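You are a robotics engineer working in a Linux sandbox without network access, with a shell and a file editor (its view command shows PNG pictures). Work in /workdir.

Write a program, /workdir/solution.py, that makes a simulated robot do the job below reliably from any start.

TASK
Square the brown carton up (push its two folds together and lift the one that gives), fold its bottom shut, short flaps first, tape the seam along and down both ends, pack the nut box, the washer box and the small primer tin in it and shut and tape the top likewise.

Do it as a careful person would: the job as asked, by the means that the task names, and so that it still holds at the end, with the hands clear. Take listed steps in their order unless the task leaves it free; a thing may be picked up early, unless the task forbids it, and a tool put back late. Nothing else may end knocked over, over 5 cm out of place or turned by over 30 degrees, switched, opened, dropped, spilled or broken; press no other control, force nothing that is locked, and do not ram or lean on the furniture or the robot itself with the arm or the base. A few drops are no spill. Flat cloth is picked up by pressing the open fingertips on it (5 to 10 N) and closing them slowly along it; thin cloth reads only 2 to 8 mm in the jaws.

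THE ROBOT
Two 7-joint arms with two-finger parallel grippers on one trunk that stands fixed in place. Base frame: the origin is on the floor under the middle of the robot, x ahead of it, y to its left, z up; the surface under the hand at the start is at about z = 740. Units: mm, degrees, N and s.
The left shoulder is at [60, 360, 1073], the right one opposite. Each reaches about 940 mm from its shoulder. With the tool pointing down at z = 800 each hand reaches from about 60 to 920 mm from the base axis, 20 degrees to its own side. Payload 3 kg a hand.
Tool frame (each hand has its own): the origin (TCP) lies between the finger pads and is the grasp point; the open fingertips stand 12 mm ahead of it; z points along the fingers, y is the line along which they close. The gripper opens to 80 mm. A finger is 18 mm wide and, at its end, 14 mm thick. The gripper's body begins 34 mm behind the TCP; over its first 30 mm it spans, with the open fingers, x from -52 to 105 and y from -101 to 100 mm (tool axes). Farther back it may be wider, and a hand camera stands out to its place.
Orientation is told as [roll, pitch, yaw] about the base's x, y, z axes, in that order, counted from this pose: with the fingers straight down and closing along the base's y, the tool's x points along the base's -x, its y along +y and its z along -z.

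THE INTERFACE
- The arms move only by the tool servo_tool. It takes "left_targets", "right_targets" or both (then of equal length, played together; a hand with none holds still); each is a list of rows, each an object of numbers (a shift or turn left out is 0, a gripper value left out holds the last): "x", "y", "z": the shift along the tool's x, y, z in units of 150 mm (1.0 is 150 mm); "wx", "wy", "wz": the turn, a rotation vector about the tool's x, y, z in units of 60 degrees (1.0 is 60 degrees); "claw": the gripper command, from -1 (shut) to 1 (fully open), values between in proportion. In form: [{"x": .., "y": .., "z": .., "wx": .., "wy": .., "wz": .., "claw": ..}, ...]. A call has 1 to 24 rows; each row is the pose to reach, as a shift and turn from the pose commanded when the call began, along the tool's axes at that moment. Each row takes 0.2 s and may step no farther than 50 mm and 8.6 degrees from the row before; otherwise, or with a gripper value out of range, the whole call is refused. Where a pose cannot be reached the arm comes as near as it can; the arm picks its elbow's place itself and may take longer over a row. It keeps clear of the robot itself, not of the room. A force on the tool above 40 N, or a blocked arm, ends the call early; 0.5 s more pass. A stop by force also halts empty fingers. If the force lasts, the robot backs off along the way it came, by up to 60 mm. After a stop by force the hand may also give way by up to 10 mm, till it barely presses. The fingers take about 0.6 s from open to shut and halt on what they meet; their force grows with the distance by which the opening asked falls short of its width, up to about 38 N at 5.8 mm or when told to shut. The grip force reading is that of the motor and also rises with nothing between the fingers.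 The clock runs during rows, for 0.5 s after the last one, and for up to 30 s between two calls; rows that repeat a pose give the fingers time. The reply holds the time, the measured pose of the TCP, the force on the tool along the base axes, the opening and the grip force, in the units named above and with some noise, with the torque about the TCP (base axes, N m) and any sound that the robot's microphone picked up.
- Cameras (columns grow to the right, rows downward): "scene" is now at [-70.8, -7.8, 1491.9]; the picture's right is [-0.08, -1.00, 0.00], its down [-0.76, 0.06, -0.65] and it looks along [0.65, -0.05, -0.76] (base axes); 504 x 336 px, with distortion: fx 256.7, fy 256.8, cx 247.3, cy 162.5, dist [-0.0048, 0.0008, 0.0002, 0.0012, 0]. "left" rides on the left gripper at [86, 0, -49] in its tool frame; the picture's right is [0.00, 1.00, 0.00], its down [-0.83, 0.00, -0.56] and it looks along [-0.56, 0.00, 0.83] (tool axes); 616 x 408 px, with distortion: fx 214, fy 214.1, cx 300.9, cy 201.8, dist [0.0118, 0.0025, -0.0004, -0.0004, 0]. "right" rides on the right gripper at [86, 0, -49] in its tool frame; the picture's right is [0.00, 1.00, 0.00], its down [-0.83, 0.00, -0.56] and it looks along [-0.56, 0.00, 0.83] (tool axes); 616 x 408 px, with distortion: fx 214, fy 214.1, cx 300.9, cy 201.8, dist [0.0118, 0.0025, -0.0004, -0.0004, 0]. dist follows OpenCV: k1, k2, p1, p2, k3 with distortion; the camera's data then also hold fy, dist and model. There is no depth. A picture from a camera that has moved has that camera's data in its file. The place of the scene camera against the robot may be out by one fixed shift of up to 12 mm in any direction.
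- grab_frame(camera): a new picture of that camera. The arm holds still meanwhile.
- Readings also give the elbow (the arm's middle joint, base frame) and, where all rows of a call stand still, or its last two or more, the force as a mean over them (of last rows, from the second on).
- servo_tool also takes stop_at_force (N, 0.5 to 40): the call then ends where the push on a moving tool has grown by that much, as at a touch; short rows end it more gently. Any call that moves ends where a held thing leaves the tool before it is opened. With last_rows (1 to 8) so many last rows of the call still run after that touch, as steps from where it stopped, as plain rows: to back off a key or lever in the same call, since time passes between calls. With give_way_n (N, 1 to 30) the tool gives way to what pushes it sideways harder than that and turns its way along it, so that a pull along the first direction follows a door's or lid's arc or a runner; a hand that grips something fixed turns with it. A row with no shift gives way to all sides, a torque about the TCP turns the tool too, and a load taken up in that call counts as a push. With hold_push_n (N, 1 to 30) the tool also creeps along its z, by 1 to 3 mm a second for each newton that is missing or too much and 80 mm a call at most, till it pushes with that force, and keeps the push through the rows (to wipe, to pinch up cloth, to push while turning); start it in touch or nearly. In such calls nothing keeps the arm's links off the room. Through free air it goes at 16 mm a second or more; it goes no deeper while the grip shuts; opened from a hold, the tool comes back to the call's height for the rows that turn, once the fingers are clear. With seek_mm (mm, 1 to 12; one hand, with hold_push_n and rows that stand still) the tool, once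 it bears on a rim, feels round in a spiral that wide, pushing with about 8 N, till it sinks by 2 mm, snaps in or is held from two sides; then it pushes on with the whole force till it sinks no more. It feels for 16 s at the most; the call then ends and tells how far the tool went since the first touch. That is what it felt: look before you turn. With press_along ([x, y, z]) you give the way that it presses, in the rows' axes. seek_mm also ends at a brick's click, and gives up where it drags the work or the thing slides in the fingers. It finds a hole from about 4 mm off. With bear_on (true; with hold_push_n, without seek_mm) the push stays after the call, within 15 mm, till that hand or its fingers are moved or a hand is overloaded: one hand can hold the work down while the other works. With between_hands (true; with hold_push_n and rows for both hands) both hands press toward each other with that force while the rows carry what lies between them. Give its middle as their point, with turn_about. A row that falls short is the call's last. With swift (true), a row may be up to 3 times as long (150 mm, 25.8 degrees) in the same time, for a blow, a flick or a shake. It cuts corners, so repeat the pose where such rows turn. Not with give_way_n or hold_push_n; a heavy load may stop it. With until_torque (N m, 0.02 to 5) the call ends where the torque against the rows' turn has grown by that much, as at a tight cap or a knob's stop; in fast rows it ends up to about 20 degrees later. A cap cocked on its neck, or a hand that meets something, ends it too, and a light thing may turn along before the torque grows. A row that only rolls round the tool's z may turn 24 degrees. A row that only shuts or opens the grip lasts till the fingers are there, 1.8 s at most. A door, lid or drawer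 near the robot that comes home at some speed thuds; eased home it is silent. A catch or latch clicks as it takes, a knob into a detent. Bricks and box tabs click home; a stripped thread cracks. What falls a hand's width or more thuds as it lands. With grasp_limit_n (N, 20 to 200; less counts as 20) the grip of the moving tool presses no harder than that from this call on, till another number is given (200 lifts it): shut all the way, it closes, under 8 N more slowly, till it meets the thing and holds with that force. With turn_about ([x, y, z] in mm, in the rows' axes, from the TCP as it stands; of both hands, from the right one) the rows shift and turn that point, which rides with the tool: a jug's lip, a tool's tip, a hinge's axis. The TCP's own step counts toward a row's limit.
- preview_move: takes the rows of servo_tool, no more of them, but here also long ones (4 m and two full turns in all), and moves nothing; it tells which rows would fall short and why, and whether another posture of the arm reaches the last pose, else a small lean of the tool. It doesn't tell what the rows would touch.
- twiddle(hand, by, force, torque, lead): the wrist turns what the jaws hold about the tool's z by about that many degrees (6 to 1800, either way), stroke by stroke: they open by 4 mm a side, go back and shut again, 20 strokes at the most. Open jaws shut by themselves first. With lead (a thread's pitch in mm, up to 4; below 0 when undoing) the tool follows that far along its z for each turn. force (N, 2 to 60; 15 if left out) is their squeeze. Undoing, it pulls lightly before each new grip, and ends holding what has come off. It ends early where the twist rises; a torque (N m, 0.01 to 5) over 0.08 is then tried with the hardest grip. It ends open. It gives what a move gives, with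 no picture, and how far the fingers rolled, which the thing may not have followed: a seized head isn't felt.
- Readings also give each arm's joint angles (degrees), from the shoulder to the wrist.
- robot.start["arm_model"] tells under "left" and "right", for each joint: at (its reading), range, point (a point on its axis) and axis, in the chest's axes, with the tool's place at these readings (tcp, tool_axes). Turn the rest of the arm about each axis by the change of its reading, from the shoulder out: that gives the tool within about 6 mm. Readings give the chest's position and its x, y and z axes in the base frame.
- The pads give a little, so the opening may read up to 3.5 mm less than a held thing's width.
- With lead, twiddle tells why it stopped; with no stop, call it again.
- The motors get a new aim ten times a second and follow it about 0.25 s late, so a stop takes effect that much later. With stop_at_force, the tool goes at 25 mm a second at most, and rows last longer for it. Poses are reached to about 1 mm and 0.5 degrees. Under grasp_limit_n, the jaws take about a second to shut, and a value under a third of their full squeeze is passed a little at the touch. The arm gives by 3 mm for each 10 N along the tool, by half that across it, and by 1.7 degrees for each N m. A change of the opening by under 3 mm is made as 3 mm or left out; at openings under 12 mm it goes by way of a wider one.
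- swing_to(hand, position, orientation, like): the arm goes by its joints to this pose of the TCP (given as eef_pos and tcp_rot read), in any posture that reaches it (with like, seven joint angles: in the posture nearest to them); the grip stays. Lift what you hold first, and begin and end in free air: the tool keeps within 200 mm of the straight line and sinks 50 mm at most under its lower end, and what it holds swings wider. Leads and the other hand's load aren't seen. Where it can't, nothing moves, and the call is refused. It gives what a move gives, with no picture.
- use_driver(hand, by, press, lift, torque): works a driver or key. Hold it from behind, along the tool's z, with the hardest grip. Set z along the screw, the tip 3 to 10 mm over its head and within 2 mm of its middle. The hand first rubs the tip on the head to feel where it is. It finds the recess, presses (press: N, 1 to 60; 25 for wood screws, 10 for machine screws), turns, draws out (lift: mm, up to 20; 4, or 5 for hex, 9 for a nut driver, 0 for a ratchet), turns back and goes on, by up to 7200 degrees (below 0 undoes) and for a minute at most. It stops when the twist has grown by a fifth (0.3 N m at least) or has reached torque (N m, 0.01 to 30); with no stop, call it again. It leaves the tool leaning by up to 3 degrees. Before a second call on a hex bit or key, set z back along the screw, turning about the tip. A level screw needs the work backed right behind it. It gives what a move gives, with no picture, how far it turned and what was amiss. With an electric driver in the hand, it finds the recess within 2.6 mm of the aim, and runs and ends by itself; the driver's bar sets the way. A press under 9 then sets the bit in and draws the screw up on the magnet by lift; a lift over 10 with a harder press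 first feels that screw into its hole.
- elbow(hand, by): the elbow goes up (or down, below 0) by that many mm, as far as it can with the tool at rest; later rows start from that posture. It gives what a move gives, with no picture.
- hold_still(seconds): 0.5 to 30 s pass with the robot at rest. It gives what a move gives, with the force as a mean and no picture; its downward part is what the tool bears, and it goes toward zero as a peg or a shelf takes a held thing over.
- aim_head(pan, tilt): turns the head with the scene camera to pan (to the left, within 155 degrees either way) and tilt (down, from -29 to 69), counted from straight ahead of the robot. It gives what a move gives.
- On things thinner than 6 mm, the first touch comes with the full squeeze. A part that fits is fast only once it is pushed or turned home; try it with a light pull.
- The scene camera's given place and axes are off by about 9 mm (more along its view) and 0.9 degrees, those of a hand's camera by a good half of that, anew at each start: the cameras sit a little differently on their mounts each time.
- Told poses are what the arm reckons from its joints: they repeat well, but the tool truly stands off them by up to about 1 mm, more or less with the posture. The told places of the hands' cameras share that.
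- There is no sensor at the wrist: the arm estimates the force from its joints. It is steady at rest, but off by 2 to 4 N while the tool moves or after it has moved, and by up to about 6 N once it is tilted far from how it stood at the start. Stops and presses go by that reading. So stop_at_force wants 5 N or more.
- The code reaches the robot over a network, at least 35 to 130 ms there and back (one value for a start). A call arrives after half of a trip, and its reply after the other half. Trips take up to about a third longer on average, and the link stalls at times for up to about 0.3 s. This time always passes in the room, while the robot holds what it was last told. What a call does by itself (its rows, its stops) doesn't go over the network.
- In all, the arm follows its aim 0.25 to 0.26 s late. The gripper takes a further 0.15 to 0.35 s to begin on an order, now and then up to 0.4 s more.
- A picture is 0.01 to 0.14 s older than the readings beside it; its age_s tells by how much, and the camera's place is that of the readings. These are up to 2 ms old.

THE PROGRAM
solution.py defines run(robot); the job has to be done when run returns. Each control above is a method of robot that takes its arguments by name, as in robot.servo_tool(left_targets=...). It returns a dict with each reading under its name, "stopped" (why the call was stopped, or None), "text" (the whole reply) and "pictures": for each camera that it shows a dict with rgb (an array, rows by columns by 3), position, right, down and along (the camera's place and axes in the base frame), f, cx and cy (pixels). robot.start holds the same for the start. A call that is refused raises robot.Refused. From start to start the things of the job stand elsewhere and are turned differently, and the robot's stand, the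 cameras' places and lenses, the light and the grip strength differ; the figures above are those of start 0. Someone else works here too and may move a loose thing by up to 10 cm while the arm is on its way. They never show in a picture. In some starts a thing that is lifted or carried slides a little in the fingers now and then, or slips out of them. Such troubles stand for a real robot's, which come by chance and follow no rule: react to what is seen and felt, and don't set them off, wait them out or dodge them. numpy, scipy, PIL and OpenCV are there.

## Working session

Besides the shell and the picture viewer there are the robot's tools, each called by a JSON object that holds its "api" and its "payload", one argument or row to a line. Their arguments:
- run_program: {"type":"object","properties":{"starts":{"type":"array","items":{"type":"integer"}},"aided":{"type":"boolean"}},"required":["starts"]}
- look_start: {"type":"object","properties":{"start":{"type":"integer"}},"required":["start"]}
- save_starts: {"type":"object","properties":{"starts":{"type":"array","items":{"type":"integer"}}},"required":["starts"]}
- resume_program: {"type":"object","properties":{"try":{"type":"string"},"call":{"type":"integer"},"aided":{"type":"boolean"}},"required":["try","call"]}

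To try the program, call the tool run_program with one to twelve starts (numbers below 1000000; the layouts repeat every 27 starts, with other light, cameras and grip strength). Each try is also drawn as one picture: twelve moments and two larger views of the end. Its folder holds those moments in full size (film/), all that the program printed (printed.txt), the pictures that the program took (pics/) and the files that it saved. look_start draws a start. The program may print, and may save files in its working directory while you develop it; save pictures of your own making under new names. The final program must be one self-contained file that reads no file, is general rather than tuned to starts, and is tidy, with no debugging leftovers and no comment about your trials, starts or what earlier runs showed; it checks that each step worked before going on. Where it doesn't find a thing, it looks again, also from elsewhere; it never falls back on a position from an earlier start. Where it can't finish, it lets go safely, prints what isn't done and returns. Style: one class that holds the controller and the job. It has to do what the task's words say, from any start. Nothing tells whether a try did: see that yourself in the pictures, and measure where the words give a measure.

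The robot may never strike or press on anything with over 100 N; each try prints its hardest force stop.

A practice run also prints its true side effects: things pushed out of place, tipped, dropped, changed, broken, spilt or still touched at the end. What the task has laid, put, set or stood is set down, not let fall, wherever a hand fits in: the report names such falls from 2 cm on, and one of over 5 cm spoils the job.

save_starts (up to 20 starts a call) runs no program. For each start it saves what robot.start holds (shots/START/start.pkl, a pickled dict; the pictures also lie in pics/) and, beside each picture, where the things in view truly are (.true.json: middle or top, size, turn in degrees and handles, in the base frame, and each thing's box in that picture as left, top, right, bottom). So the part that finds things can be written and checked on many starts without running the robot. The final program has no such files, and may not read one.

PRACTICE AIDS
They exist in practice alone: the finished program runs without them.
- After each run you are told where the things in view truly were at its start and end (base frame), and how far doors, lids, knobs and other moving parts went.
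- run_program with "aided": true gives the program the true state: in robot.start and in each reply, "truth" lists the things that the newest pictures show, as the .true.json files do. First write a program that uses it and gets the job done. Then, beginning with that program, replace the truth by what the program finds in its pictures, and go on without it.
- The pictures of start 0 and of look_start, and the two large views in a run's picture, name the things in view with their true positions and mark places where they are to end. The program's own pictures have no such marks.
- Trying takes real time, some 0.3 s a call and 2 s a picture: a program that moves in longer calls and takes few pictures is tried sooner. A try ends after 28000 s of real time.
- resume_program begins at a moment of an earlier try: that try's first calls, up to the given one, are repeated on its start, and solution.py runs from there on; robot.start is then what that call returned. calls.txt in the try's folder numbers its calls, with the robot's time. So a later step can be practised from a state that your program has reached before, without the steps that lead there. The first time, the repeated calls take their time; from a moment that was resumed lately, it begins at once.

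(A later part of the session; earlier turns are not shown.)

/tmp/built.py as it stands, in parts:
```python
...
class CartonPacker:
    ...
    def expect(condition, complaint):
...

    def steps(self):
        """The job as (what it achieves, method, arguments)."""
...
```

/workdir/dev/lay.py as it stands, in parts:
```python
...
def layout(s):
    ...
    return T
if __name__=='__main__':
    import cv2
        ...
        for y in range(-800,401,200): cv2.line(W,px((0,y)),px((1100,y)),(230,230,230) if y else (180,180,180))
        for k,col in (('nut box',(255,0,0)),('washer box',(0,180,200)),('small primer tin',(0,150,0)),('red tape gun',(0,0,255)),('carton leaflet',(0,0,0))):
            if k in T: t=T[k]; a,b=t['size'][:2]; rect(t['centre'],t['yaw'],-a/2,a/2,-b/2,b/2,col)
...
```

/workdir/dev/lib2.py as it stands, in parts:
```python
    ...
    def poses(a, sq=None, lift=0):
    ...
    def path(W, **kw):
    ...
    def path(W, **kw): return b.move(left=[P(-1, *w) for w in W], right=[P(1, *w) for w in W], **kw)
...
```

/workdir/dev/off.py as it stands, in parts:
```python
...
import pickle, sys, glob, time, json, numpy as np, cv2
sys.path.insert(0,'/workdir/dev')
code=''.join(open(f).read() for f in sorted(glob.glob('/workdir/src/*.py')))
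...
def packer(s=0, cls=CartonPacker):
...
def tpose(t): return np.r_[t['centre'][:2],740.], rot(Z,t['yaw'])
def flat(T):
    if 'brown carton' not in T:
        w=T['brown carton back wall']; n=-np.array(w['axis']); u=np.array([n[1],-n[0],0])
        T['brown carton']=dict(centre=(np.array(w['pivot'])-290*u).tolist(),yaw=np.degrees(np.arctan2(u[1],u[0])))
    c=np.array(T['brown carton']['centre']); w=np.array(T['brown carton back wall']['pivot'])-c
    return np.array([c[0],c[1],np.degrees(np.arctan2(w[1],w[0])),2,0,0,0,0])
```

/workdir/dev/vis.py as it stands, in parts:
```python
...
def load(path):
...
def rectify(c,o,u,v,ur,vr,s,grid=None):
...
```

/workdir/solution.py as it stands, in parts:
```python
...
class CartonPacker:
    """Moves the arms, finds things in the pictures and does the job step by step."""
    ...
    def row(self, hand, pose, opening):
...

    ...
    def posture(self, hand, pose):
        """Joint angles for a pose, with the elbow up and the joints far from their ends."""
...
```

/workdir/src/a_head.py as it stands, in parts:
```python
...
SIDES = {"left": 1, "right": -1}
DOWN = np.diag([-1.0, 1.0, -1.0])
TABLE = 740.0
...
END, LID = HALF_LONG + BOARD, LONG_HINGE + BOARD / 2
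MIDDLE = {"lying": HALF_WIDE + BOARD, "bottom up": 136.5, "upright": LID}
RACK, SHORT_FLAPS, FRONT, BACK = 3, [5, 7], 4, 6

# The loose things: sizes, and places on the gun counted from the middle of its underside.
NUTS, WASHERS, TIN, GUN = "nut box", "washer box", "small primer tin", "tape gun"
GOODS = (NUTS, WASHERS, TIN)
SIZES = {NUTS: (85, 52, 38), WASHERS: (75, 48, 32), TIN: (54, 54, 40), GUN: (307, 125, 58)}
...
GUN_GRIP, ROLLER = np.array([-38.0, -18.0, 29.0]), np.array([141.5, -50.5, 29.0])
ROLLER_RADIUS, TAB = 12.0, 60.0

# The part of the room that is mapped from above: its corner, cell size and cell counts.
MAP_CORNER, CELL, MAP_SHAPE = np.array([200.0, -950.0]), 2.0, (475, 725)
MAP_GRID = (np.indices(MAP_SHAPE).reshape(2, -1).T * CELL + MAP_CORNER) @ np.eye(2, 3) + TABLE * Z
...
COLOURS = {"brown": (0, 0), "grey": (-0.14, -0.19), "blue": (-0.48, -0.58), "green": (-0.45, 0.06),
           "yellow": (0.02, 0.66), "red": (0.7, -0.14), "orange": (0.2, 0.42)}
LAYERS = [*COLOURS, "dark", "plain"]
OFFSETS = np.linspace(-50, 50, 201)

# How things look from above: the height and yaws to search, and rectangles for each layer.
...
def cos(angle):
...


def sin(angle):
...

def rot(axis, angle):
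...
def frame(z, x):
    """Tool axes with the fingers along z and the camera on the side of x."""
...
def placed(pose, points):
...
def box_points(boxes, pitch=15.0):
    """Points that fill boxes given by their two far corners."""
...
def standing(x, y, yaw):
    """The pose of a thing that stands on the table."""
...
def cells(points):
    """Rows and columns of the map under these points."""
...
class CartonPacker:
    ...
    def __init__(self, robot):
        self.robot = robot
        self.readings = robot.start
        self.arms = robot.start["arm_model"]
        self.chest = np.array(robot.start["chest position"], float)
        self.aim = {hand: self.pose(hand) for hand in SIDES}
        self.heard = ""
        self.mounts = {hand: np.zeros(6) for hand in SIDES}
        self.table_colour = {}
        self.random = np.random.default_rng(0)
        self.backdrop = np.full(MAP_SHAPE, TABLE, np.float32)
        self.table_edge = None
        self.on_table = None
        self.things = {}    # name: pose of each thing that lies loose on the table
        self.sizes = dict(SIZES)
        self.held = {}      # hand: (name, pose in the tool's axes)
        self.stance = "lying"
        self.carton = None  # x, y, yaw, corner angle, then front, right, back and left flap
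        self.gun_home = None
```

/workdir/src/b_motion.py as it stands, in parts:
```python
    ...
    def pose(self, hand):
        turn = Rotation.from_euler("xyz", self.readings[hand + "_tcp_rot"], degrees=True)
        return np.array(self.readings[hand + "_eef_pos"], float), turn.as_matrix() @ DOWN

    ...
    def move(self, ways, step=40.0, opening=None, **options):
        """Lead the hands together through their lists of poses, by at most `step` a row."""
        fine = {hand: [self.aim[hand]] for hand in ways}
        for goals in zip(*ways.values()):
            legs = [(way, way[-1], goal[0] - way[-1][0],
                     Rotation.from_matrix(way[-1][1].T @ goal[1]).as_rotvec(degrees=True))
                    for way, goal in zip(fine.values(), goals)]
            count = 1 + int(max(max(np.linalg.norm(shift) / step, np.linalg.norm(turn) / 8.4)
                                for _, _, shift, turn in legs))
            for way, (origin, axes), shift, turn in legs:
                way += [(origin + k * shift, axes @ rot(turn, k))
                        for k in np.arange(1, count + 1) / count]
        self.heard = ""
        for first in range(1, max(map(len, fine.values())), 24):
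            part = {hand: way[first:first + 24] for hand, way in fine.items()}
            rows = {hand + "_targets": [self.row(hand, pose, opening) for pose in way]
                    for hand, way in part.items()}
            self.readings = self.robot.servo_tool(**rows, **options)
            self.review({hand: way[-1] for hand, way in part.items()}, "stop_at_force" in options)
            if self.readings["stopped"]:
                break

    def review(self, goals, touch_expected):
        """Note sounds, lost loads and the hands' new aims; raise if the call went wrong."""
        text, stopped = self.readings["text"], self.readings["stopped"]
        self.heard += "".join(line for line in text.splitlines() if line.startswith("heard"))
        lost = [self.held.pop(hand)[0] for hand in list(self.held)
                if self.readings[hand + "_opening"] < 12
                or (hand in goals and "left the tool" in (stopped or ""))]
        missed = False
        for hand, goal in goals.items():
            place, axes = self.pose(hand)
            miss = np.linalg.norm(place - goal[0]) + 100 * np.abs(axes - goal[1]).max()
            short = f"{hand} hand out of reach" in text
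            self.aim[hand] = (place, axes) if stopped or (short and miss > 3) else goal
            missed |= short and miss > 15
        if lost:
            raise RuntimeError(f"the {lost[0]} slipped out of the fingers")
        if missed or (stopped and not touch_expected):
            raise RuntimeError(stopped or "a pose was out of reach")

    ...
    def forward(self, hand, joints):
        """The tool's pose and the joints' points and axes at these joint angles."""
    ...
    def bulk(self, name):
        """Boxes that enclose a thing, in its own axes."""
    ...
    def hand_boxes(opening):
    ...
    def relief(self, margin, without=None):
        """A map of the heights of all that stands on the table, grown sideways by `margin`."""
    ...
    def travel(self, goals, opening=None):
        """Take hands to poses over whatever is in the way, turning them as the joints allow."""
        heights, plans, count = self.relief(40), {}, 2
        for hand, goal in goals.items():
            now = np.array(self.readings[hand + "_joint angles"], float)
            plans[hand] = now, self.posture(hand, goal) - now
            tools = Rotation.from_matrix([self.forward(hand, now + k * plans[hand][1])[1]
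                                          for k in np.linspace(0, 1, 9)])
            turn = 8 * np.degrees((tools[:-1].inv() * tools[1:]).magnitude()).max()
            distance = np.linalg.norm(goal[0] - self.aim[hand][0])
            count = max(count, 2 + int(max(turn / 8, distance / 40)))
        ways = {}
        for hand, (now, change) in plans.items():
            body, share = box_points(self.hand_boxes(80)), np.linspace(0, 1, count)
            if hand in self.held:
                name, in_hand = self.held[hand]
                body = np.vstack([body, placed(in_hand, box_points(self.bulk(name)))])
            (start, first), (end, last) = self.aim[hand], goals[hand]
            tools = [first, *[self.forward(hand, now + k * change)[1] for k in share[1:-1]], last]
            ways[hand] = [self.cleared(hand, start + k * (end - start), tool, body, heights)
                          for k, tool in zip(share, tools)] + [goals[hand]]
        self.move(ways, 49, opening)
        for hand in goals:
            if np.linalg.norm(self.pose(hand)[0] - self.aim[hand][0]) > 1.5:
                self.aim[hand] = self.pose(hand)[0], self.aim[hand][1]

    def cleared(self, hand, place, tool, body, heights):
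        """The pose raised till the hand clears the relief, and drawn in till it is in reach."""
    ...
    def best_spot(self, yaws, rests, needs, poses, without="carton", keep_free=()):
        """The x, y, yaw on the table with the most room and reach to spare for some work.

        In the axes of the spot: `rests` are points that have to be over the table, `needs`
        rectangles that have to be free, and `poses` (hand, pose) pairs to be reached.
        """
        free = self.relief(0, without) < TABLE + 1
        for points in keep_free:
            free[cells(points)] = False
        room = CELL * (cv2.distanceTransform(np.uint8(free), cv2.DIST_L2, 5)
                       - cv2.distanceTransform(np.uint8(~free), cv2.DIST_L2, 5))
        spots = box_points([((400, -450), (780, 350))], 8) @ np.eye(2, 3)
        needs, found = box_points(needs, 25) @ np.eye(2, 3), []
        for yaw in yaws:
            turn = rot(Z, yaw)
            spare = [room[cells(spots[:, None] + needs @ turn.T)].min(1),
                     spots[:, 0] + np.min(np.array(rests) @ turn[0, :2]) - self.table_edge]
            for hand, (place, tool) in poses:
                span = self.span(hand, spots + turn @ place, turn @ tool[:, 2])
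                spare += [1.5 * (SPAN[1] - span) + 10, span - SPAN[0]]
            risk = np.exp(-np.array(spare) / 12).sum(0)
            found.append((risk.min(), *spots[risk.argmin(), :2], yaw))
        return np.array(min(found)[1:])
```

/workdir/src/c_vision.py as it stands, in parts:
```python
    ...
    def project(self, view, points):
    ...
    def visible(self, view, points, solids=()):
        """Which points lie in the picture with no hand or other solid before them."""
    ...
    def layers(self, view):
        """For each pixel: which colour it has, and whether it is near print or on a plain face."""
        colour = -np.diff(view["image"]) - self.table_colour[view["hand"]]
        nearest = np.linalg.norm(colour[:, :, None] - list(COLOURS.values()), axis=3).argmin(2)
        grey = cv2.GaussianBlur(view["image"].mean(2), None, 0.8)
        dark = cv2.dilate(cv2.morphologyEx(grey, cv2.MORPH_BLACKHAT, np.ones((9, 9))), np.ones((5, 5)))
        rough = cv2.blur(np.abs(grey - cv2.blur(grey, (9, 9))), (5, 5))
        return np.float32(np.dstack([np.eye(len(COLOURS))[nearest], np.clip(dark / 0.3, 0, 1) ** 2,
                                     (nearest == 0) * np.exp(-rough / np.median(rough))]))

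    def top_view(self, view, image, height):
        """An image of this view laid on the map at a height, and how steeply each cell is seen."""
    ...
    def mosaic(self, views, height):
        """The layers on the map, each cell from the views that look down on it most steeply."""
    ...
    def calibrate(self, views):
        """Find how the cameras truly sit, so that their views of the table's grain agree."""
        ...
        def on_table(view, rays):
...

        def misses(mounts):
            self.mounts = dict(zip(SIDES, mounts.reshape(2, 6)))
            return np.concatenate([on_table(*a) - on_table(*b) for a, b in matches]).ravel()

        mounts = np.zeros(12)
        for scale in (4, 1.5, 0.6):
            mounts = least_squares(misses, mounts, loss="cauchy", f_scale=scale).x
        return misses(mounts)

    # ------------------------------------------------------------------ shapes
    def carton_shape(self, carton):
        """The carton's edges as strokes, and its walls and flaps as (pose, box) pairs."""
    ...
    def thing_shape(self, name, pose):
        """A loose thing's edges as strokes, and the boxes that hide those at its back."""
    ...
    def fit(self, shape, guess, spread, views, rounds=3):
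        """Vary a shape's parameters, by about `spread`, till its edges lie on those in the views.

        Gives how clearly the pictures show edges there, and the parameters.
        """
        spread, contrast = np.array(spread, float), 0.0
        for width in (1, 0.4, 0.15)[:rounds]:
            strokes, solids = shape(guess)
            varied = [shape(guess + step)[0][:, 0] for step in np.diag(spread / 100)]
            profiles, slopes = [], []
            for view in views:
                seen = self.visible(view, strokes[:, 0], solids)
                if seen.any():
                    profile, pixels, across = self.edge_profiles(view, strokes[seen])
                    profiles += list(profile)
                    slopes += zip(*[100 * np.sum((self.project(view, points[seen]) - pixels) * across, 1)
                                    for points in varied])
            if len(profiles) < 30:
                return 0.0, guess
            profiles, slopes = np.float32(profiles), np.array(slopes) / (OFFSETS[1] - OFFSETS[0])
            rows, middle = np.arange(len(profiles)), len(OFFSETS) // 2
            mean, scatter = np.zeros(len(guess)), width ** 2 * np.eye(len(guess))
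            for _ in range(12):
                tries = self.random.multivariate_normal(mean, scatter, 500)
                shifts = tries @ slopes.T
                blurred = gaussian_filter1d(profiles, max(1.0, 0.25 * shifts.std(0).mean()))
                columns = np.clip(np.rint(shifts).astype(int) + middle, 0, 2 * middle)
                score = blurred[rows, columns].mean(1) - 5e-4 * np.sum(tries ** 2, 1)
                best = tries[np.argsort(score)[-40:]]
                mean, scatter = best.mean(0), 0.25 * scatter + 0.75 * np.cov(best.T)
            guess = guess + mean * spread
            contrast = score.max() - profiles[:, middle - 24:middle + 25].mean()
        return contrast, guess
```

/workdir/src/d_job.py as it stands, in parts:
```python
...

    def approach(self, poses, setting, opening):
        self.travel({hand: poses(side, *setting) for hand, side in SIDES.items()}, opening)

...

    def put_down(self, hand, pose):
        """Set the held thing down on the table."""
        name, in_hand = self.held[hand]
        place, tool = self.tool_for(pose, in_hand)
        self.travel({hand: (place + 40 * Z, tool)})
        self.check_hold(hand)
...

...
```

```bash
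cd /workdir; python3 - <<'E'
p='/workdir/src/c_vision.py'; s=open(p).read()
s=s.replace('''        Gives how clearly the pictures show edges there, and the parameters.
        """
        spread, contrast = np.array(spread, float), 0.0
''','''        Gives how clearly the pictures show an edge at each stroke, and the parameters.
        """
        spread = np.array(spread, float)
''').replace("return 0.0, guess","return np.zeros(1), guess").replace('''            contrast = score.max() - profiles[:, middle - 24:middle + 25].mean()
        return contrast, guess
''','''        around = profiles[:, middle - 24:middle + 25].mean(1)
        return blurred[rows, columns[score.argmax()]] - around, guess

    def share(self, colour, points, views):
        """The share of these points, as far as the carton lets them be seen, with this colour."""
        plates, marks = self.carton_shape(self.carton)[1], [0]
        for view in views:
            pixels = self.project(view, points[self.visible(view, points, plates)])
            columns, rows = np.rint(pixels).astype(int).T
            marks += list(self.layers(view)[rows, columns, LAYERS.index(colour)])
        return np.mean(marks)
''')
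s=s.replace('''        colour = -np.diff(view["image"])''','''        if "layers" in view:
            return view["layers"]
        colour = -np.diff(view["image"])''').replace('''        return np.float32(np.dstack([np.eye(len(COLOURS))[nearest], np.clip(dark / 0.3, 0, 1) ** 2,
                                     (nearest == 0) * np.exp(-rough / np.median(rough))]))
''','''        view["layers"] = np.float32(np.dstack([
            np.eye(len(COLOURS))[nearest], np.clip(dark / 0.3, 0, 1) ** 2,
            (nearest == 0) * np.exp(-rough / np.median(rough))]))
        return view["layers"]
''').replace("        return misses(mounts)\n",'''        self.expect(np.median(np.abs(misses(mounts))) < 1, "the pictures of the table disagree")
''')
s+='''    # ------------------------------------------------------------------ finding and checking

    def survey(self):
        """Look over the whole table with both hands and find all that is on it."""
        views = []
        for stops in SURVEY:
            self.travel({hand: (np.array([560, y, TABLE + 280]), frame(-Z, rot(Z, heading) @ X))
                         for hand, (y, heading) in zip(SIDES, stops)}, 80)
            views += [self.look(hand) for hand in SIDES]
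        self.map_table(views)
        for name in ("leaflet", "flat carton", *SIZES):
            match, spot = self.find(name, views)
            self.expect(match > MATCH, f"the {name} is not to be seen")
            if name == "leaflet":
                behind, aside, _ = ((MAP_GRID - standing(*spot)[0]) @ standing(*spot)[1]).T
                wedge = np.clip(2 * behind + 8, 0, LEAFLET[1]) * (np.abs(aside) < LEAFLET[0] / 2)
                self.backdrop = np.float32(TABLE + wedge).reshape(MAP_SHAPE)
                self.on_table &= self.backdrop == TABLE
            elif name == "flat carton":
                self.carton = np.r_[spot, FLAT, 0, 0, 0, 0]
            else:
                self.things[name] = standing(*spot)
        self.calibrate(views)
        self.expect(self.measure_carton(views), "the carton does not show clearly")
        for name in SIZES:
            self.expect(self.measure(name, views), f"the {name} does not show clearly")

    def map_table(self, views):
        """Note the table's colour in each camera, and how far its top extends."""
        for hand in SIDES:
            tops = [self.top_view(view, view["image"], 0) for view in views if view["hand"] == hand]
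            ahead = cells(self.pose(hand)[0])[0]
            self.table_colour[hand] = np.median(np.vstack(
                [-np.diff(image[ahead:][steepness[ahead:] > 0.75]) for image, steepness in tops]), 0)
        brown, middle = self.mosaic(views, 0)["brown"], MAP_SHAPE[1] // 2
        near = np.argmax(brown[:, middle - 250:middle + 250].mean(1) > 0.5)
        gaps = np.r_[0, np.flatnonzero(brown[near + 5:near + 150].mean(0) < 0.25), MAP_SHAPE[1]]
        self.table_edge = MAP_CORNER[0] + CELL * near
        self.on_table = np.zeros(MAP_SHAPE, bool)
        self.on_table[near:near + 340,
                      gaps[gaps < middle - 280].max():gaps[gaps > middle + 250].min()] = True

    def measure(self, name, views):
        """Find a loose thing in these views and note its pose; tell whether that worked."""
        match, spot = self.find(name, views)
        edges, spot = self.fit(lambda spot: self.thing_shape(name, standing(*spot)), spot,
                               (5, 5, 5 * (name != TIN)), views)
        if match < MATCH or edges.mean() < CLEAR:
            return False
        self.things[name] = standing(*spot)
        return True

    def locate(self, name, hand):
        """Find a loose thing from where the hand is, or else from places round about."""
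        if self.measure(name, [self.look(hand)]):
            return
        side, here = SIDES[hand], self.aim[hand][0]
        for ahead, aside, heading in ((0, 0, 180), (0, 150, 90), (-60, -120, 90), (100, 100, 200)):
            place = np.array([here[0] + ahead, here[1] + side * aside, TABLE + 250])
            self.look_from({hand: (place, frame(-Z, rot(Z, side * heading) @ X))})
            if self.measure(name, self.views):
                return
        raise RuntimeError(f"the {name} is not to be found")

    def look_from(self, poses):
        """Take pictures from these poses, or from as near to them as the hands can safely go."""
        body, heights = box_points(self.hand_boxes(80)), self.relief(40)
        self.travel({hand: self.cleared(hand, *pose, body, heights)
                     for hand, pose in poses.items()}, 80)
        self.views = [self.look(hand) for hand in poses]

    def measure_carton(self, views):
        """Fit the carton's place, corner angle and flaps; tell whether they show clearly."""
        flat, flaps = self.carton[RACK] < 10, 10 * (self.stance != "lying")
        spread = np.array([12, 12, 4, 1 if flat else 8, *[flaps] * 4])

        def best_of(guesses, spread):
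            return max((self.fit(self.carton_shape, guess, spread, views, 1) for guess in guesses),
                       key=lambda found: found[0].sum())

        edges, carton = self.fit(self.carton_shape, self.carton, spread, views)
        if edges.mean() < SURE:
            guesses = [carton, *[self.carton + np.r_[x, y, np.zeros(6)]
                                 for x, y in product(range(-90, 91, 45), repeat=2)]]
            if self.stance == "lying":
                guesses += [np.r_[self.find("flat carton", views)[1], FLAT, np.zeros(4)],
                            *[np.r_[self.carton[:3], rack, np.zeros(4)] for rack in range(20, 130, 20)]]
            edges, carton = self.fit(self.carton_shape, best_of(guesses, 2 * spread)[1], spread, views)
        for flap in np.eye(8)[FRONT:] if flaps else ():
            other = best_of([np.where(flap, angle, carton) for angle in (5, 30, 55, 80)], 10 * flap)
            if other[0].sum() > 1.03 * edges.sum():
                edges, carton = self.fit(self.carton_shape, other[1], spread / 3, views)
        if edges.mean() > CLEAR:
            self.carton = carton
        return edges.mean() > CLEAR

    def inspect(self):
        """Look at the carton from both sides, if need be again from elsewhere."""
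        points = self.carton_shape(self.carton)[0][:, 0]
        over = np.r_[points[:, :2].mean(0), max(points[:, 2].max() + 150, TABLE + 220)]
        for place in (over, over + (-110, 0, 70)):
            self.look_from({hand: (place + 160 * side * Y, rot(X, -20 * side) @ frame(-Z, side * Y))
                            for hand, side in SIDES.items()})
            if self.measure_carton(self.views):
                return
        raise RuntimeError("the carton does not show clearly")

    def confirm_carton(self):
        """Make sure, from where the hands are, that the carton has not been moved meanwhile."""
        spread = np.r_[4, 4, 1.5, np.zeros(5)]
        edges, carton = self.fit(self.carton_shape, self.carton, spread,
                                 [self.look(hand) for hand in SIDES])
        self.expect(edges.mean() > CLEAR and np.all(np.abs(carton - self.carton) <= 1.5 * spread),
                    "the carton is not where it was seen")

    def check_hold(self, hand):
        """See whether the held thing has slid or turned between the fingers."""
        (name, (origin, axes)), (place, tool) = self.held[hand], self.pose(hand)

        def slid(ahead, deeper, turn):
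            return rot(Y, turn) @ origin + (ahead, 0, deeper), rot(Y, turn) @ axes

        def shape(slide):
            return self.thing_shape(name, (place + tool @ slid(*slide)[0], tool @ slid(*slide)[1]))

        edges, slide = self.fit(shape, np.zeros(3), (4, 3, 4), [self.look(hand)])
        self.expect(edges.mean() > CLEAR, f"the {name} does not sit in the fingers as it should")
        if np.any(np.abs(slide) > (2.5, 2, 1.5)):
            self.held[hand] = name, slid(*slide)

    def seam_taped(self):
        """Whether the latest views show the long flaps shut, with tape on both all along."""
        middle = self.axes()[0]
        strips = [placed((middle, rot(Z, self.carton[2])),
                         box_points([((-112, aside, LID + 1), (112, aside, LID + 1))], 4))
                  for aside in (-7, 7)]
        return (self.carton[[FRONT, BACK]].min() > 80
                and min(self.share("orange", strip, self.views) for strip in strips) > 0.8)

    def lies_inside(self, name):
        """Whether the thing's colour shows inside the carton, from where the left hand is."""
        inside = placed(standing(*self.carton[:3]), box_points([((-115, -82, 45), (115, 82, 45))], 3))
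        colour = {NUTS: "blue", WASHERS: "yellow", TIN: "green"}[name]
        return self.share(colour, inside, [self.look("left")]) > 0.012

'''
open(p,'w').write(s)
p='/workdir/src/a_head.py'; s=open(p).read()
s=s.replace('''OFFSETS = np.linspace(-50, 50, 201)
''','''
# Pixels beside a stroke in which its edge is sought, and the least scores that count as found.
OFFSETS = np.linspace(-50, 50, 201)
MATCH, CLEAR, SURE = 0.4, 0.1, 0.16

# Where the left and the right hand stop to look over the table: y, and the camera's heading.
SURVEY = [((330, 90), (-660, 270)), ((110, 90), (-400, 270)),
          ((20, 235), (-300, 100)), ((200, 250), (-500, 90))]
''').replace("RACK, SHORT_FLAPS, FRONT, BACK = 3, [5, 7], 4, 6\n","RACK, SHORT_FLAPS, FRONT, BACK = 3, [5, 7], 4, 6\nFLAT = 2.0\n").replace("ROLLER_RADIUS, TAB = 12.0, 60.0\n","ROLLER_RADIUS, TAB = 12.0, 60.0\nLEAFLET = (430, 270)\n").replace("        self.random =","        self.views = []\n        self.random =")
open(p,'w').write(s)
p='/workdir/src/b_motion.py'; s=open(p).read()
s=s.replace('''        for points in keep_free:
''','''        free &= self.on_table.any(0)
        for points in keep_free:
''')
open(p,'w').write(s+"\n")
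E
cat > dev/mock.py <<'E'
"""kinematic mock: runs the job's motions on the true layouts and reports reach and clearance"""
import sys; sys.path.insert(0,'/workdir/dev')
from off import *
from lay import layout
import vis, inspect as insp
def table_edge(s):
    c=vis.load(f'/workdir/shots/{s}/pics/000_scene'); im=np.log(np.float32(vis.rectify(c,(0,0,740),X,Y,(300,700),(-500,200),0.5))+12)
    g=np.median(im[...,0]-im[...,2],0); return 300+2*(np.argmax(g[6:]-g[:-6])+3)
class Sim:
    def __init__(s,p): s.p=p; s.start=p.robot.start; s.cmd=dict(p.aim); s.r=dict(s.start); s.time=0; s.notes={}; s.q={h:np.array(s.r[h+'_joint angles']) for h in SIDES}
    def note(s,kind,v):
        f=[x for x in insp.stack(0) if x.function not in ('note','servo_tool','move','follow','shift','approach','look_from','roll')]
        k=kind+'@'+f[0].function+(':'+f[1].function if f[0].function in('travel','lower') else '')
        s.notes[k]=max(s.notes.get(k,0),round(v))
    def track(s,h,pose):
        p=s.p; q=s.q[h]; low,high=np.transpose(p.arms[h]['range'])
        for k in range(5):
            place,tool,points,axes=p.forward(h,q)
            miss=np.r_[(pose[0]-place)/300,cv2.Rodrigues(pose[1]@tool.T)[0].ravel()]
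            J=np.vstack([np.cross(axes,place-points).T/300,axes.T]); used=(2*q-low-high)/(high-low)
            W=np.diag(1/(1+30*used**20)); Ji=W@J.T@np.linalg.inv(J@W@J.T+1e-4*np.eye(6)); e=-0.04*used**7*(k<2)
            d=Ji@(miss-J@e)+e; q=np.clip(q+np.degrees(d/max(1,4*abs(d).max())),low,high)
        s.q[h]=q; place,tool=p.forward(h,q)[:2]; return np.linalg.norm(place-pose[0])+100*abs(tool-pose[1]).max()
    def servo_tool(s,**kw):
        p=s.p; n=max(len(kw.get(h+'_targets',())) for h in SIDES); base=dict(s.cmd); assert 1<=n<=24
        H=p.relief(0,'carton'); plates=p.carton_shape(p.carton)[1] if p.carton is not None else []
        fn=[x.function for x in insp.stack(0)]
        if 'pick' in fn or 'put_down' in fn: H=p.backdrop
        for i in range(n):
            body={}
            for h in SIDES:
                if h+'_targets' in kw:
                    r=kw[h+'_targets'][i]; o,A=base[h]
                    new=o+A@[r['x'],r['y'],r['z']]*150, A@rot(np.array([r['wx'],r['wy'],r['wz']]),60)
                    assert np.linalg.norm(new[0]-s.cmd[h][0])<=50 and np.degrees(Rotation.from_matrix(s.cmd[h][1].T@new[1]).magnitude())<=8.6
                    s.cmd[h]=new; e=s.track(h,new)
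                    if e>4: s.note('reach-'+h[0],e)
                    if 'claw' in r:
                        assert -1<=r['claw']<=1; s.r[h+'_opening']=40*(r['claw']+1)
                        if r['claw']==-1: s.r[h+'_opening']=(22 if h=='right' and p.stance!='lying' else 50) if 'pick' in fn else 3
                body[h]=placed(s.cmd[h],box_points(p.hand_boxes(s.r[h+'_opening']),22))
                if h in p.held: body[h]=np.vstack([body[h],placed(s.cmd[h],placed(p.held[h][1],box_points(p.bulk(p.held[h][0]),22)))])
                if h+'_targets' in kw:
                    d=np.max(H[cells(body[h])]-body[h][:,2])
                    if d>2: s.note('hit-'+h[0],d)
                    if 'travel' in fn:
                        for (o,A),(lo,hi) in plates:
                            l=(body[h]-o)@A
                            k=np.all((l>np.array(lo)-4)&(l<np.array(hi)+4),1).sum()
                            if k: s.note('carton-'+h[0],k)
            from scipy.spatial import cKDTree
            d=cKDTree(body['left']).query(body['right'],distance_upper_bound=30)[0].min()
            if d<20: s.note('hands',20-d)
        s.time+=0.2*n+0.6
        for h in SIDES:
            s.r[h+'_eef_pos']=s.cmd[h][0]; s.r[h+'_tcp_rot']=Rotation.from_matrix(s.cmd[h][1]@DOWN).as_euler('xyz',degrees=True); s.r[h+'_joint angles']=s.q[h]
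        return dict(s.r,text='heard: rip snap',stopped=None)
class Mock(CartonPacker):
    def survey(s):
        for stops in SURVEY: s.travel({hand:(np.array([560,y,TABLE+280]),frame(-Z,rot(Z,heading)@X)) for hand,(y,heading) in zip(SIDES,stops)},80)
        T={k.replace('red ',''):v for k,v in layout(s.n).items()}; T.update(EXTRA.get(str(s.n),{}))
        s.carton=np.r_[T['brown carton']['centre'][:2],T['brown carton']['yaw'],2,0,0,0,0.]
        for n in SIZES: s.things[n]=tpose(T[n])
        s.table_edge=table_edge(s.n); s.on_table=((MAP_GRID[:,0]>s.table_edge)&(MAP_GRID[:,1]<380)).reshape(MAP_SHAPE)
        o,A=standing(*T['foot']); b,a,_=((MAP_GRID-o)@A).T
        s.backdrop=np.float32(TABLE+np.clip(2*b+8,0,270)*(abs(a)<215)).reshape(MAP_SHAPE); s.trail=[]
    def look(s,h): return None
    def measure(s,*a): return True
    def measure_carton(s,v):
        c=s.carton[:3].round().astype(int).tolist()
        if not s.trail or s.trail[-1]!=c: s.trail.append(c)
        return True
    def put_down(s,hand,pose):
        if s.held[hand][0]!=GUN: s.trail.append((hand[0],s.held[hand][0][:3],pose[0][:2].round().astype(int).tolist()))
        super().put_down(hand,pose)
    def confirm_carton(s,*a): pass
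    def check_hold(s,h): pass
    def seam_taped(s): return s.carton[FRONT]>80
    def lies_inside(s,n): return True
EXTRA=json.load(open('/workdir/dev/extra.json'))
if __name__=='__main__':
    import warnings; warnings.simplefilter('ignore')
    for n in map(int,sys.argv[1:]):
        p=packer(n,Mock); p.n=n; p.robot=Sim(p); err=''
        try:
            for what,step,*a in p.steps(): step(*a)
        except RuntimeError as e: err=f'FAILED {what}: {e}'
        print(n,f'edge{p.table_edge} t{p.robot.time:.0f}',str(p.trail).replace(' ',''),err,*[f'{k}={v}' for k,v in p.robot.notes.items()],flush=True)
E
cat > /tmp/extra.py <<'E'
import sys; sys.path.insert(0,'/workdir/dev')
from off import *
from lay import layout
out={}
for s in range(27):
    T=layout(s); e={}
    def find(name):
        p=packer(s); st=p.robot.start; p.robot.grab_frame=lambda camera:st; p.mounts['scene']=np.zeros(6)
        views=[p.look(h) for h in ('left','right','scene')]
        for v in views:
            im,w=p.top_view(v,v['image'],0); p.table_colour[v['hand']]=np.median(-np.diff(im[180:260][w[180:260]>0]),0)
        p.on_table=((MAP_GRID[:,0]>(700 if name=='leaflet' else 500))&(MAP_GRID[:,0]<1050)).reshape(MAP_SHAPE)
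        m,c=p.find(name,views[:2] if name=='leaflet' else views); print(s,name,round(m,2),c,end='; '); return c
    if 'carton leaflet' in T:
        L=T['carton leaflet']; yaw=L['yaw']+90; e['foot']=[L['centre'][0]-93*cos(yaw),L['centre'][1]-93*sin(yaw),yaw]
    else: e['foot']=find('leaflet').tolist()
    for n,k in ((GUN,'red tape gun'),*zip(GOODS,GOODS)):
        if k not in T: c=find(n).tolist(); e[n]=dict(centre=c,yaw=c[2])
    out[s]=e
json.dump(out,open('/workdir/dev/extra.json','w'))
E
python3 /tmp/extra.py; echo; time python3 dev/mock.py 7
```

```text
0 leaflet 0.95 [ 844. -136.    4.]; 0 tape gun 0.9 [ 748. -644.  -20.]; 2 leaflet 0.96 [ 990. -348.    0.]; 2 tape gun 0.99 [ 726. -726.   -4.]; 3 leaflet 0.91 [ 980. -256.    0.]; 3 tape gun 0.84 [ 706. -634.   -4.]; 4 leaflet 0.95 [ 942. -304.   10.]; 4 tape gun 0.77 [ 712. -696.    4.]; 5 leaflet 0.87 [ 978. -256.    4.]; 5 tape gun 1.0 [ 720. -622.    4.]; 6 leaflet 0.99 [ 786. -196.   18.]; 7 leaflet 0.95 [ 936. -248.   10.]; 7 tape gun 0.82 [ 666. -674.   -4.]; 8 leaflet 0.88 [ 928. -110.  -16.]; 8 tape gun 0.85 [ 754. -556.   12.]; 9 leaflet 0.98 [ 876. -160.  -14.]; 9 tape gun 0.72 [ 738. -508.   -8.]; 10 tape gun 0.9 [ 786. -644.   12.]; 11 leaflet 0.92 [ 872. -272.    2.]; 11 tape gun 0.48 [ 648. -614.  -28.]; 12 leaflet 0.93 [ 868. -338.    6.]; 12 tape gun 0.95 [ 706. -626.  -16.]; 13 leaflet 0.98 [ 826. -230.    0.]; 13 tape gun 0.95 [ 628. -714.  -12.]; 14 leaflet 0.87 [ 820. -322.    8.]; 14 tape gun 0.87 [ 736. -744.   -8.]; 15 leaflet 0.73 [ 884. -282.   -2.]; 15 tape gun 0.86 [ 706. -552.    4.]; 16 leaflet 0.71 [ 888. -394.   -6.]; 17 leaflet 0.95 [ 988. -368.    2.]; 17 tape gun 0.34 [ 676. -622.  -40.]; 18 leaflet 0.9 [ 894. -280.   -4.]; 18 tape gun 0.41 [ 688. -564.  -28.]; 19 leaflet 0.97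 [ 990. -232.   10.]; 19 tape gun 0.99 [ 758. -602.   12.]; 20 tape gun 0.88 [ 696. -646.    4.]; 21 leaflet 0.92 [ 846. -322.  -14.]; 21 tape gun 0.76 [ 716. -766.  -12.]; 22 leaflet 0.94 [1040. -196.    0.]; 22 tape gun 0.85 [ 786. -556.    0.]; 23 leaflet 0.91 [ 984. -306.    0.]; 23 tape gun 0.98 [ 724. -630.    0.]; 24 leaflet 0.89 [956. -88.  -6.]; 25 leaflet 0.95 [ 944. -252.   -8.]; 25 tape gun 0.37 [ 738. -598.   -8.]; 26 leaflet 0.93 [ 870. -406.  -12.]; 
7 edge436 t479 [('l','was',[772,231]),[630,-212,-92],[627,-277,-92],[582,-228,20],[622,-300,0],[550,-204,-82],[598,89,-4]]  hands@fold_short_flaps=12 hands@travel:fold_long_flaps=14 hands@fold_long_flaps=12 hands@travel:run_gun=3 hands@run_gun=5 carton-r@travel:put_down=4
real	0m11.863s
user	0m11.958s
sys	0m0.288s
```

```bash
cd /workdir; export OMP_NUM_THREADS=1 OPENBLAS_NUM_THREADS=1; (python3 dev/mock.py $(seq 0 13) > /tmp/m1 2>&1 & python3 dev/mock.py $(seq 14 26) > /tmp/m2 2>&1; wait); cat /tmp/m1 /tmp/m2 | sed 's/hands@fold_short_flaps=1[12]//; s/hands@fold_long_flaps=1[0-4]//; s/hands@run_gun=[0-9]\b//; s/  */ /g'
```

```text
0 edge356 t463 [[598,-157,-88],[600,-222,-88],[566,-244,20],[582,-260,0],[527,-173,-82],[558,128,-4]] hands@travel:fold_long_flaps=13 reach-l@fold_long_flaps=149 hands@travel:run_gun=3 carton-r@travel:put_down=4 reach-l@travel:turn_upright=5 reach-l@turn_upright=55 reach-l@travel:fold_long_flaps=73 reach-l@grip=149 reach-l@travel:inspect=75
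1 edge420 t478 [('l','was',[780,231]),[614,-117,-92],[611,-182,-92],[582,-228,20],[653,-220,0],[566,-157,-82],[590,104,-4]] hands@travel:fold_long_flaps=13 hands@travel:run_gun=3 carton-r@travel:put_down=4 reach-l@turn_upright=21
2 edge474 t13 [] FAILED bring the washer box within reach: no hand can get at the washer box
3 edge468 t458 [[645,-189,-88],[648,-254,-88],[606,-228,16],[645,-284,0],[590,-197,-50],[614,73,-4]] hands@travel:fold_long_flaps=10 hands@travel:run_gun=3 carton-r@travel:put_down=4
4 edge484 t572 [[645,-244,-88],[648,-309,-88],[614,-244,12],[645,-307,0],[582,-197,-82],('l','was',[732,184]),[582,-197,-82],[622,57,-4]] reach-l@travel:fold_short_flaps=368 reach-l@fold_short_flaps=478 reach-l@travel:inspect=620 reach-l@travel:turn_carton=530 reach-l@travel:fold_long_flaps=738 hands@travel:fold_long_flaps=18 reach-l@fold_long_flaps=1224 reach-l@grip=1109 reach-l@travel:tape_seam=725 reach-l@tape_seam=707 reach-l@run_gun=703 reach-l@travel:run_gun=785 hands@travel:run_gun=19 carton-r@travel:put_down=4 reach-l@travel:turn_upright=490 reach-l@turn_upright=492 reach-l@travel:pick=388 reach-l@pick=241 reach-l@travel:pack=388 reach-l@pack=378 reach-l@lower:pack=234 reach-l@travel:put_down=292 reach-l@lower:put_down=191 reach-l@put_down=226
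5 edge460 t280 [[622,-220,-92],[619,-285,-92],[598,-236,16],[630,-300,0],[748,223,-82]] FAILED pack the washer box: no hand can get at the washer box hands@travel:fold_long_flaps=10 hands@travel:run_gun=3 carton-r@travel:put_down=4 reach-l@turn_upright=6 reach-r@turn_carton=31 reach-r@grip=28
6 edge342 t554 [('l','was',[725,200]),[527,-173,-88],[529,-238,-88],[542,-260,20],[542,-292,0],[519,-181,-82],[535,-268,20]] hands@travel:fold_long_flaps=17 reach-l@fold_long_flaps=552 reach-l@grip=338 reach-l@travel:inspect=561 reach-l@travel:tape_seam=560 reach-l@tape_seam=434 reach-l@run_gun=465 reach-l@travel:run_gun=591 hands@travel:run_gun=18 carton-r@travel:put_down=4 reach-l@travel:turn_upright=663 reach-l@turn_upright=545 reach-l@travel:turn_carton=414 reach-l@travel:pick=364 reach-l@pick=288 reach-l@travel:pack=391 reach-l@pack=385 reach-l@lower:pack=244 reach-l@travel:fold_short_flaps=345 reach-l@fold_short_flaps=332 reach-l@travel:fold_long_flaps=601
7 edge436 t479 [('l','was',[772,231]),[630,-212,-92],[627,-277,-92],[582,-228,20],[622,-300,0],[550,-204,-82],[598,89,-4]] hands@travel:fold_long_flaps=14 hands@travel:run_gun=3 carton-r@travel:put_down=4
8 edge476 t459 [[645,-133,-92],[643,-198,-92],[606,-228,16],[653,-220,0],[598,-149,-82],[622,57,-4]] hands@travel:fold_long_flaps=10 hands@travel:run_gun=3 carton-r@travel:put_down=4
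9 edge410 t460 [[614,-38,-92],[611,-103,-92],[574,-236,20],[622,-109,0],[582,-125,-82],[582,112,-4]] hands@travel:fold_long_flaps=14 hands@travel:run_gun=3 carton-r@travel:put_down=4 reach-l@travel:fold_long_flaps=67 reach-l@fold_long_flaps=148 reach-l@grip=148 reach-l@travel:inspect=30
10 edge416 t460 [[622,-220,-88],[624,-285,-88],[582,-228,20],[614,-300,0],[527,-228,-82],[582,112,-4]] hands@travel:fold_long_flaps=14 hands@travel:run_gun=3 carton-r@travel:put_down=4 reach-l@turn_upright=34
11 edge412 t315 [[598,-204,-92],[596,-269,-92],[566,-252,20],[598,-307,0],[503,207,-82]] FAILED pack the small primer tin: no hand can get at the small primer tin hit-l@square_up=39 hands@travel:fold_long_flaps=12 reach-l@fold_long_flaps=266 reach-l@grip=202 reach-l@travel:inspect=576 reach-l@travel:tape_seam=574 hands@travel:run_gun=3 carton-r@travel:put_down=4 hit-l@turn_upright=7 hands@travel:pick=18 hands@pick=17 hands@travel:pack=19
12 edge394 t461 [[614,-189,-92],[611,-254,-92],[574,-236,20],[606,-284,0],[566,-165,-50],[574,112,-4]] hands@travel:fold_long_flaps=14 hands@travel:run_gun=3 carton-r@travel:put_down=4
13 edge372 t465 [[598,-244,-92],[596,-309,-92],[558,-252,20],[566,-331,0],[479,-276,-82],[558,120,-4]] hands@travel:fold_long_flaps=13 reach-l@fold_long_flaps=13 hands@travel:run_gun=3 carton-r@travel:put_down=4 reach-l@travel:turn_upright=12 reach-l@turn_upright=99
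14 edge368 t479 [[558,-300,-88],[561,-364,-88],[527,-276,20],[558,-347,0],[471,207,-82],[566,120,-4]] hands@travel:fold_long_flaps=13 reach-l@fold_long_flaps=252 reach-l@grip=209 reach-l@travel:inspect=558 reach-l@travel:tape_seam=557 hands@travel:run_gun=3 carton-r@travel:put_down=4 hands@travel:pick=18 hands@pick=18 hands@travel:pack=18
15 edge462 t458 [[669,-101,-88],[671,-166,-88],[598,-236,16],[653,-212,0],[598,-165,-50],[614,73,-4]] hands@travel:fold_long_flaps=10 hands@travel:run_gun=3 carton-r@travel:put_down=4
16 edge438 t489 [('l','nut',[732,112]),[606,-212,-92],[604,-277,-92],[590,-252,16],[622,-300,0],[542,-228,-82],[598,89,-4]] hands@travel:fold_long_flaps=11 hands@travel:run_gun=3 carton-r@travel:put_down=4
17 edge482 t608 [('l','sma',[772,247]),[685,-197,-88],[687,-261,-88],[614,-244,12],[645,-300,0],[574,-197,-82],('l','nut',[645,263]),[574,-197,-82],[622,57,-4]] hit-l@square_up=39 reach-l@travel:fold_short_flaps=367 reach-l@fold_short_flaps=466 reach-l@travel:inspect=619 reach-l@travel:turn_carton=534 reach-l@travel:fold_long_flaps=732 hands@travel:fold_long_flaps=18 reach-l@fold_long_flaps=1231 reach-l@grip=1131 reach-l@travel:tape_seam=735 reach-l@tape_seam=710 reach-l@run_gun=706 reach-l@travel:run_gun=776 hands@travel:run_gun=18 carton-r@travel:put_down=4 reach-l@travel:turn_upright=489 reach-l@turn_upright=490 hit-l@turn_upright=7 reach-l@travel:pick=412 reach-l@pick=244 reach-l@travel:put_down=322 carton-l@travel:put_down=4 reach-l@lower:put_down=408 reach-l@put_down=412 reach-l@travel:pack=424 reach-l@pack=413 reach-l@lower:pack=237
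18 edge410 t459 [[669,-141,-84],[676,-206,-84],[574,-236,20],[622,-252,0],[550,-204,-50],[582,112,-4]] hit-r@square_up=15 hands@travel:fold_long_flaps=14 hands@travel:run_gun=3 carton-r@travel:put_down=4 reach-l@travel:turn_upright=6 reach-l@turn_upright=33
19 edge510 t479 [('l','nut',[661,279]),[701,-101,-92],[699,-166,-92],[630,-252,8],[709,-173,0],[638,-94,-82],[638,25,-4]] hands@travel:run_gun=3 carton-r@travel:put_down=4
20 edge472 t482 [('l','was',[780,247]),[677,-133,-92],[675,-198,-92],[606,-228,16],[677,-204,0],[606,-133,-82],[614,73,-4]] hands@travel:fold_long_flaps=11 hands@travel:run_gun=3 carton-r@travel:put_down=4
21 edge356 t480 [[550,-307,-88],[553,-372,-88],[511,-284,20],[542,-363,0],[748,160,-58],[566,120,-4]] hands@travel:fold_long_flaps=12 reach-l@fold_long_flaps=247 reach-l@grip=193 reach-l@travel:inspect=553 reach-l@travel:tape_seam=551 hands@travel:run_gun=3 carton-r@travel:put_down=4 hands@travel:pick=11 hands@pick=8 hands@travel:pack=12 reach-r@travel:fold_short_flaps=91 reach-r@fold_short_flaps=122 reach-r@travel:inspect=77
22 edge528 t455 [[693,-141,-92],[691,-206,-92],[638,-244,8],[701,-220,0],[622,-165,-82],[653,-6,-4]] hands@travel:run_gun=3 carton-r@travel:put_down=4
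23 edge464 t482 [('l','was',[645,223]),[661,-157,-88],[664,-222,-88],[606,-228,16],[661,-252,0],[566,-204,-82],[614,73,-4]] hands@travel:fold_long_flaps=10 hands@travel:run_gun=3 carton-r@travel:put_down=4
24 edge452 t462 [[630,-101,-92],[627,-166,-92],[598,-236,16],[677,-181,0],[598,-125,-82],[606,81,-4]] hands@travel:fold_long_flaps=9 hands@travel:run_gun=3 carton-r@travel:put_down=4
25 edge516 t456 [[677,-165,-88],[679,-230,-88],[638,-244,8],[677,-260,0],[606,-173,-82],[645,9,-4]] hands@travel:run_gun=3 carton-r@travel:put_down=4
26 edge414 t486 [('r','was',[748,128]),[590,-244,-92],[588,-309,-92],[566,-268,16],[590,-339,0],[550,-220,-50],[582,112,-4]] hands@travel:put_down=7 hands@lower:put_down=3 hands@put_down=11 hands@travel:slide_flat=18 hands@travel:fold_long_flaps=11 reach-l@fold_long_flaps=6 hands@travel:run_gun=3 carton-r@travel:put_down=4 reach-l@turn_upright=26
```

```bash
cd /workdir; cat > dev/t_preview.py <<'E'

import pickle, warnings, time
warnings.simplefilter("ignore")
class Rec:
    def __init__(s, p): s.p, s.cmd, s.r, s.rows = p, dict(p.aim), dict(p.readings), [dict(p.aim)]
    def servo_tool(s, **kw):
        base = dict(s.cmd)
        for i in range(max(len(kw.get(h + "_targets", ())) for h in SIDES)):
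            for h in SIDES:
                if h + "_targets" in kw:
                    r = kw[h + "_targets"][i]; o, A = base[h]
                    s.cmd[h] = o + A @ [r["x"], r["y"], r["z"]] * 150, A @ rot(np.array([r["wx"], r["wy"], r["wz"]]), 60)
            s.rows.append(dict(s.cmd))
        for h in SIDES:
            s.r[h + "_eef_pos"] = s.cmd[h][0]; s.r[h + "_tcp_rot"] = Rotation.from_matrix(s.cmd[h][1] @ DOWN).as_euler("xyz", degrees=True)
        return dict(s.r, text="heard: rip snap", stopped=None)
class Dry(CartonPacker):
    def expect(s, *a): pass
    def look(s, h): pass
    def inspect(s): pass
    def locate(s, *a): pass
    def confirm_carton(s): pass
    def check_hold(s, h): pass
    def seam_taped(s): return False
    def travel(s, goals, opening=None):
        for h in goals: s.readings[h + "_joint angles"] = s.posture(h, s.aim[h])
        super().travel(goals, opening)
def keys(rows):
    V = np.array([np.concatenate([np.r_[r[h][0], 120 * r[h][1].ravel()] for h in SIDES]) for r in rows]); K = [0, len(V) - 1]
    while len(K) < min(25, len(V)):
        d = np.zeros(len(V))
        for a, b in zip(K, K[1:]):
            e = V[b] - V[a]; t = np.clip((V[a:b] - V[a]) @ e / (e @ e + 1e-9), 0, 1); d[a:b] = np.linalg.norm(V[a:b] - V[a] - t[:, None] * e, axis=1)
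        d[K] = -1; K = sorted(K + [int(d.argmax())])
    return [rows[k] for k in K[1:]]
def run(robot):
    p = CartonPacker(robot)
    p.travel({h: (np.array([580, -200 + 160 * s, 1130.]), rot(X, -20 * s) @ frame(-Z, s * Y)) for h, s in SIDES.items()}, 80)
    out = {}; t0 = time.time()
    for name, stance, rest, yaws in (("fold_long_flaps", "bottom up", (88, 0, 61, 0, 61), (-6, 12)), ("tape_seam", "bottom up", (90, 46, 87, 35, 87), (-6, 12)), ("fold_long_flaps", "upright", (88, 0, 61, 0, 61), (3,)), ("tape_seam", "upright", (90, 46, 87, 35, 87), (-6, 12)), ("turn_upright", "bottom up", (90,) * 5, (0,)), ("fold_short_flaps", "upright", (90, 0, 0, 0, 0), (-88, -55)), ("stand_bottom_up", "lying", (80, 0, 0, 0, 0), (-88,))):
        for yaw, x, y in product(yaws, (520, 570, 620, 670, 720), (-340, -280, -220, -160, -100)):
            d = Dry(robot); d.readings = dict(p.readings); d.aim = dict(p.aim); d.robot = Rec(d)
            d.stance, d.carton = stance, np.array([x, y, yaw, *rest], float); d.things[GUN] = standing(700, -640, 0)
            d.best_spot = lambda *a, **k: np.array([x, y, yaw], float)
            try:
                getattr(d, name)(); K = keys(d.robot.rows)
                r = robot.preview_move(**{h + "_targets": [p.row(h, k[h], None) for k in K] for h in SIDES}); text = r["text"]
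            except Exception as e: text = "ERR " + repr(e); K = None
            out[name, stance, yaw, x, y] = text, K
        pickle.dump(out, open("preview.pkl", "wb"))
    print(time.time() - t0)
E
cat src/*.py dev/t_preview.py > solution.py; python3 -c "import solution"
```

```text
(no output)
```

{"api": "run_program", "payload": {
  "starts": [22],
  "aided": true
}}

```text
start 22: the program ran to its end; ended at 97 s after 276 calls; force stops 0; side effects: none; picture: runs/055_start22/film.png
truly, at the start (base frame, mm): brown carton middle [740.0, -115.0, 742.0], turned -90.0 degrees; nut box middle [691.0, 84.0, 759.0], turned 156.0 degrees; brown carton inside top [695.0, -115.0, 828.0], turned -90.0 degrees; washer box middle [594.0, 77.0, 756.0], turned 99.0 degrees; small primer tin middle [591.0, 172.0, 760.0], turned -163.0 degrees; brown carton back bottom flap middle [646.0, -285.0, 752.0], turned to 0.0 degrees (shut 90.0, open 0.0); brown carton right bottom flap middle [650.0, -320.0, 745.0], turned to -0.0 degrees (shut 90.0, open 0.0); brown carton front bottom flap middle [646.0, -115.0, 742.0], turned to 0.0 degrees (shut 90.0, open 0.0); brown carton left bottom flap middle [650.0, -80.0, 749.0], turned to 0.0 degrees (shut 90.0, open 0.0); brown carton back wall middle [740.0, -285.0, 752.0], turned to 178.0 degrees (shut 90.0, open 0.0); brown carton left wall middle [740.0, -80.0, 749.0], turned to 2.0 degrees (shut 90.0, open 0.0); brown carton back top flap middle [834.0, -285.0, 752.0], turned to 0.0 degrees (shut 90.0, open 0.0); brown carton front top flap middle [834.0, -115.0, 742.0], turned to 0.0 degrees (shut 90.0, open 0.0); brown carton left top flap middle [830.0, -80.0, 749.0], turned to 0.0 degrees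 (shut 90.0, open 0.0)
truly, at the end (base frame, mm): brown carton middle [740.0, -115.0, 742.0], turned -90.0 degrees; nut box middle [691.0, 84.0, 759.0], turned 156.0 degrees; brown carton inside top [695.0, -115.0, 828.0], turned -90.0 degrees; washer box middle [594.0, 77.0, 756.0], turned 99.0 degrees; small primer tin middle [591.0, 172.0, 760.0], turned -163.0 degrees; brown carton left bottom flap middle [650.0, -80.0, 749.0], turned to 0.0 degrees (shut 90.0, open 0.0); brown carton back bottom flap middle [646.0, -285.0, 752.0], turned to 0.0 degrees (shut 90.0, open 0.0); brown carton right bottom flap middle [650.0, -320.0, 745.0], turned to -0.0 degrees (shut 90.0, open 0.0); brown carton front bottom flap middle [646.0, -115.0, 742.0], turned to 0.0 degrees (shut 90.0, open 0.0); brown carton left wall middle [740.0, -80.0, 749.0], turned to 2.0 degrees (shut 90.0, open 0.0); brown carton back wall middle [740.0, -285.0, 752.0], turned to 178.0 degrees (shut 90.0, open 0.0)
truly, parts that move: brown carton back bottom flap turns from 90 (shut) to 0 (open) degrees: 0 at the start, 0 to 0 on the way, 0 at the end; brown carton right bottom flap turns from 90 (shut) to 0 (open) degrees: -0 at the start, -0 to -0 on the way, -0 at the end; brown carton front bottom flap turns from 90 (shut) to 0 (open) degrees: 0 at the start, 0 to 0 on the way, 0 at the end; brown carton left bottom flap turns from 90 (shut) to 0 (open) degrees: 0 at the start, 0 to 0 on the way, 0 at the end; brown carton back wall turns from 90 (shut) to 0 (open) degrees: 178 at the start, 178 to 178 on the way, 178 at the end; brown carton left wall turns from 90 (shut) to 0 (open) degrees: 2 at the start, 2 to 2 on the way, 2 at the end; brown carton back top flap turns from 90 (shut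) to 0 (open) degrees: 0 at the start, 0 to 0 on the way, 0 at the end; brown carton front top flap turns from 90 (shut) to 0 (open) degrees: 0 at the start, 0 to 0 on the way, 0 at the end
369.9252007007599
```

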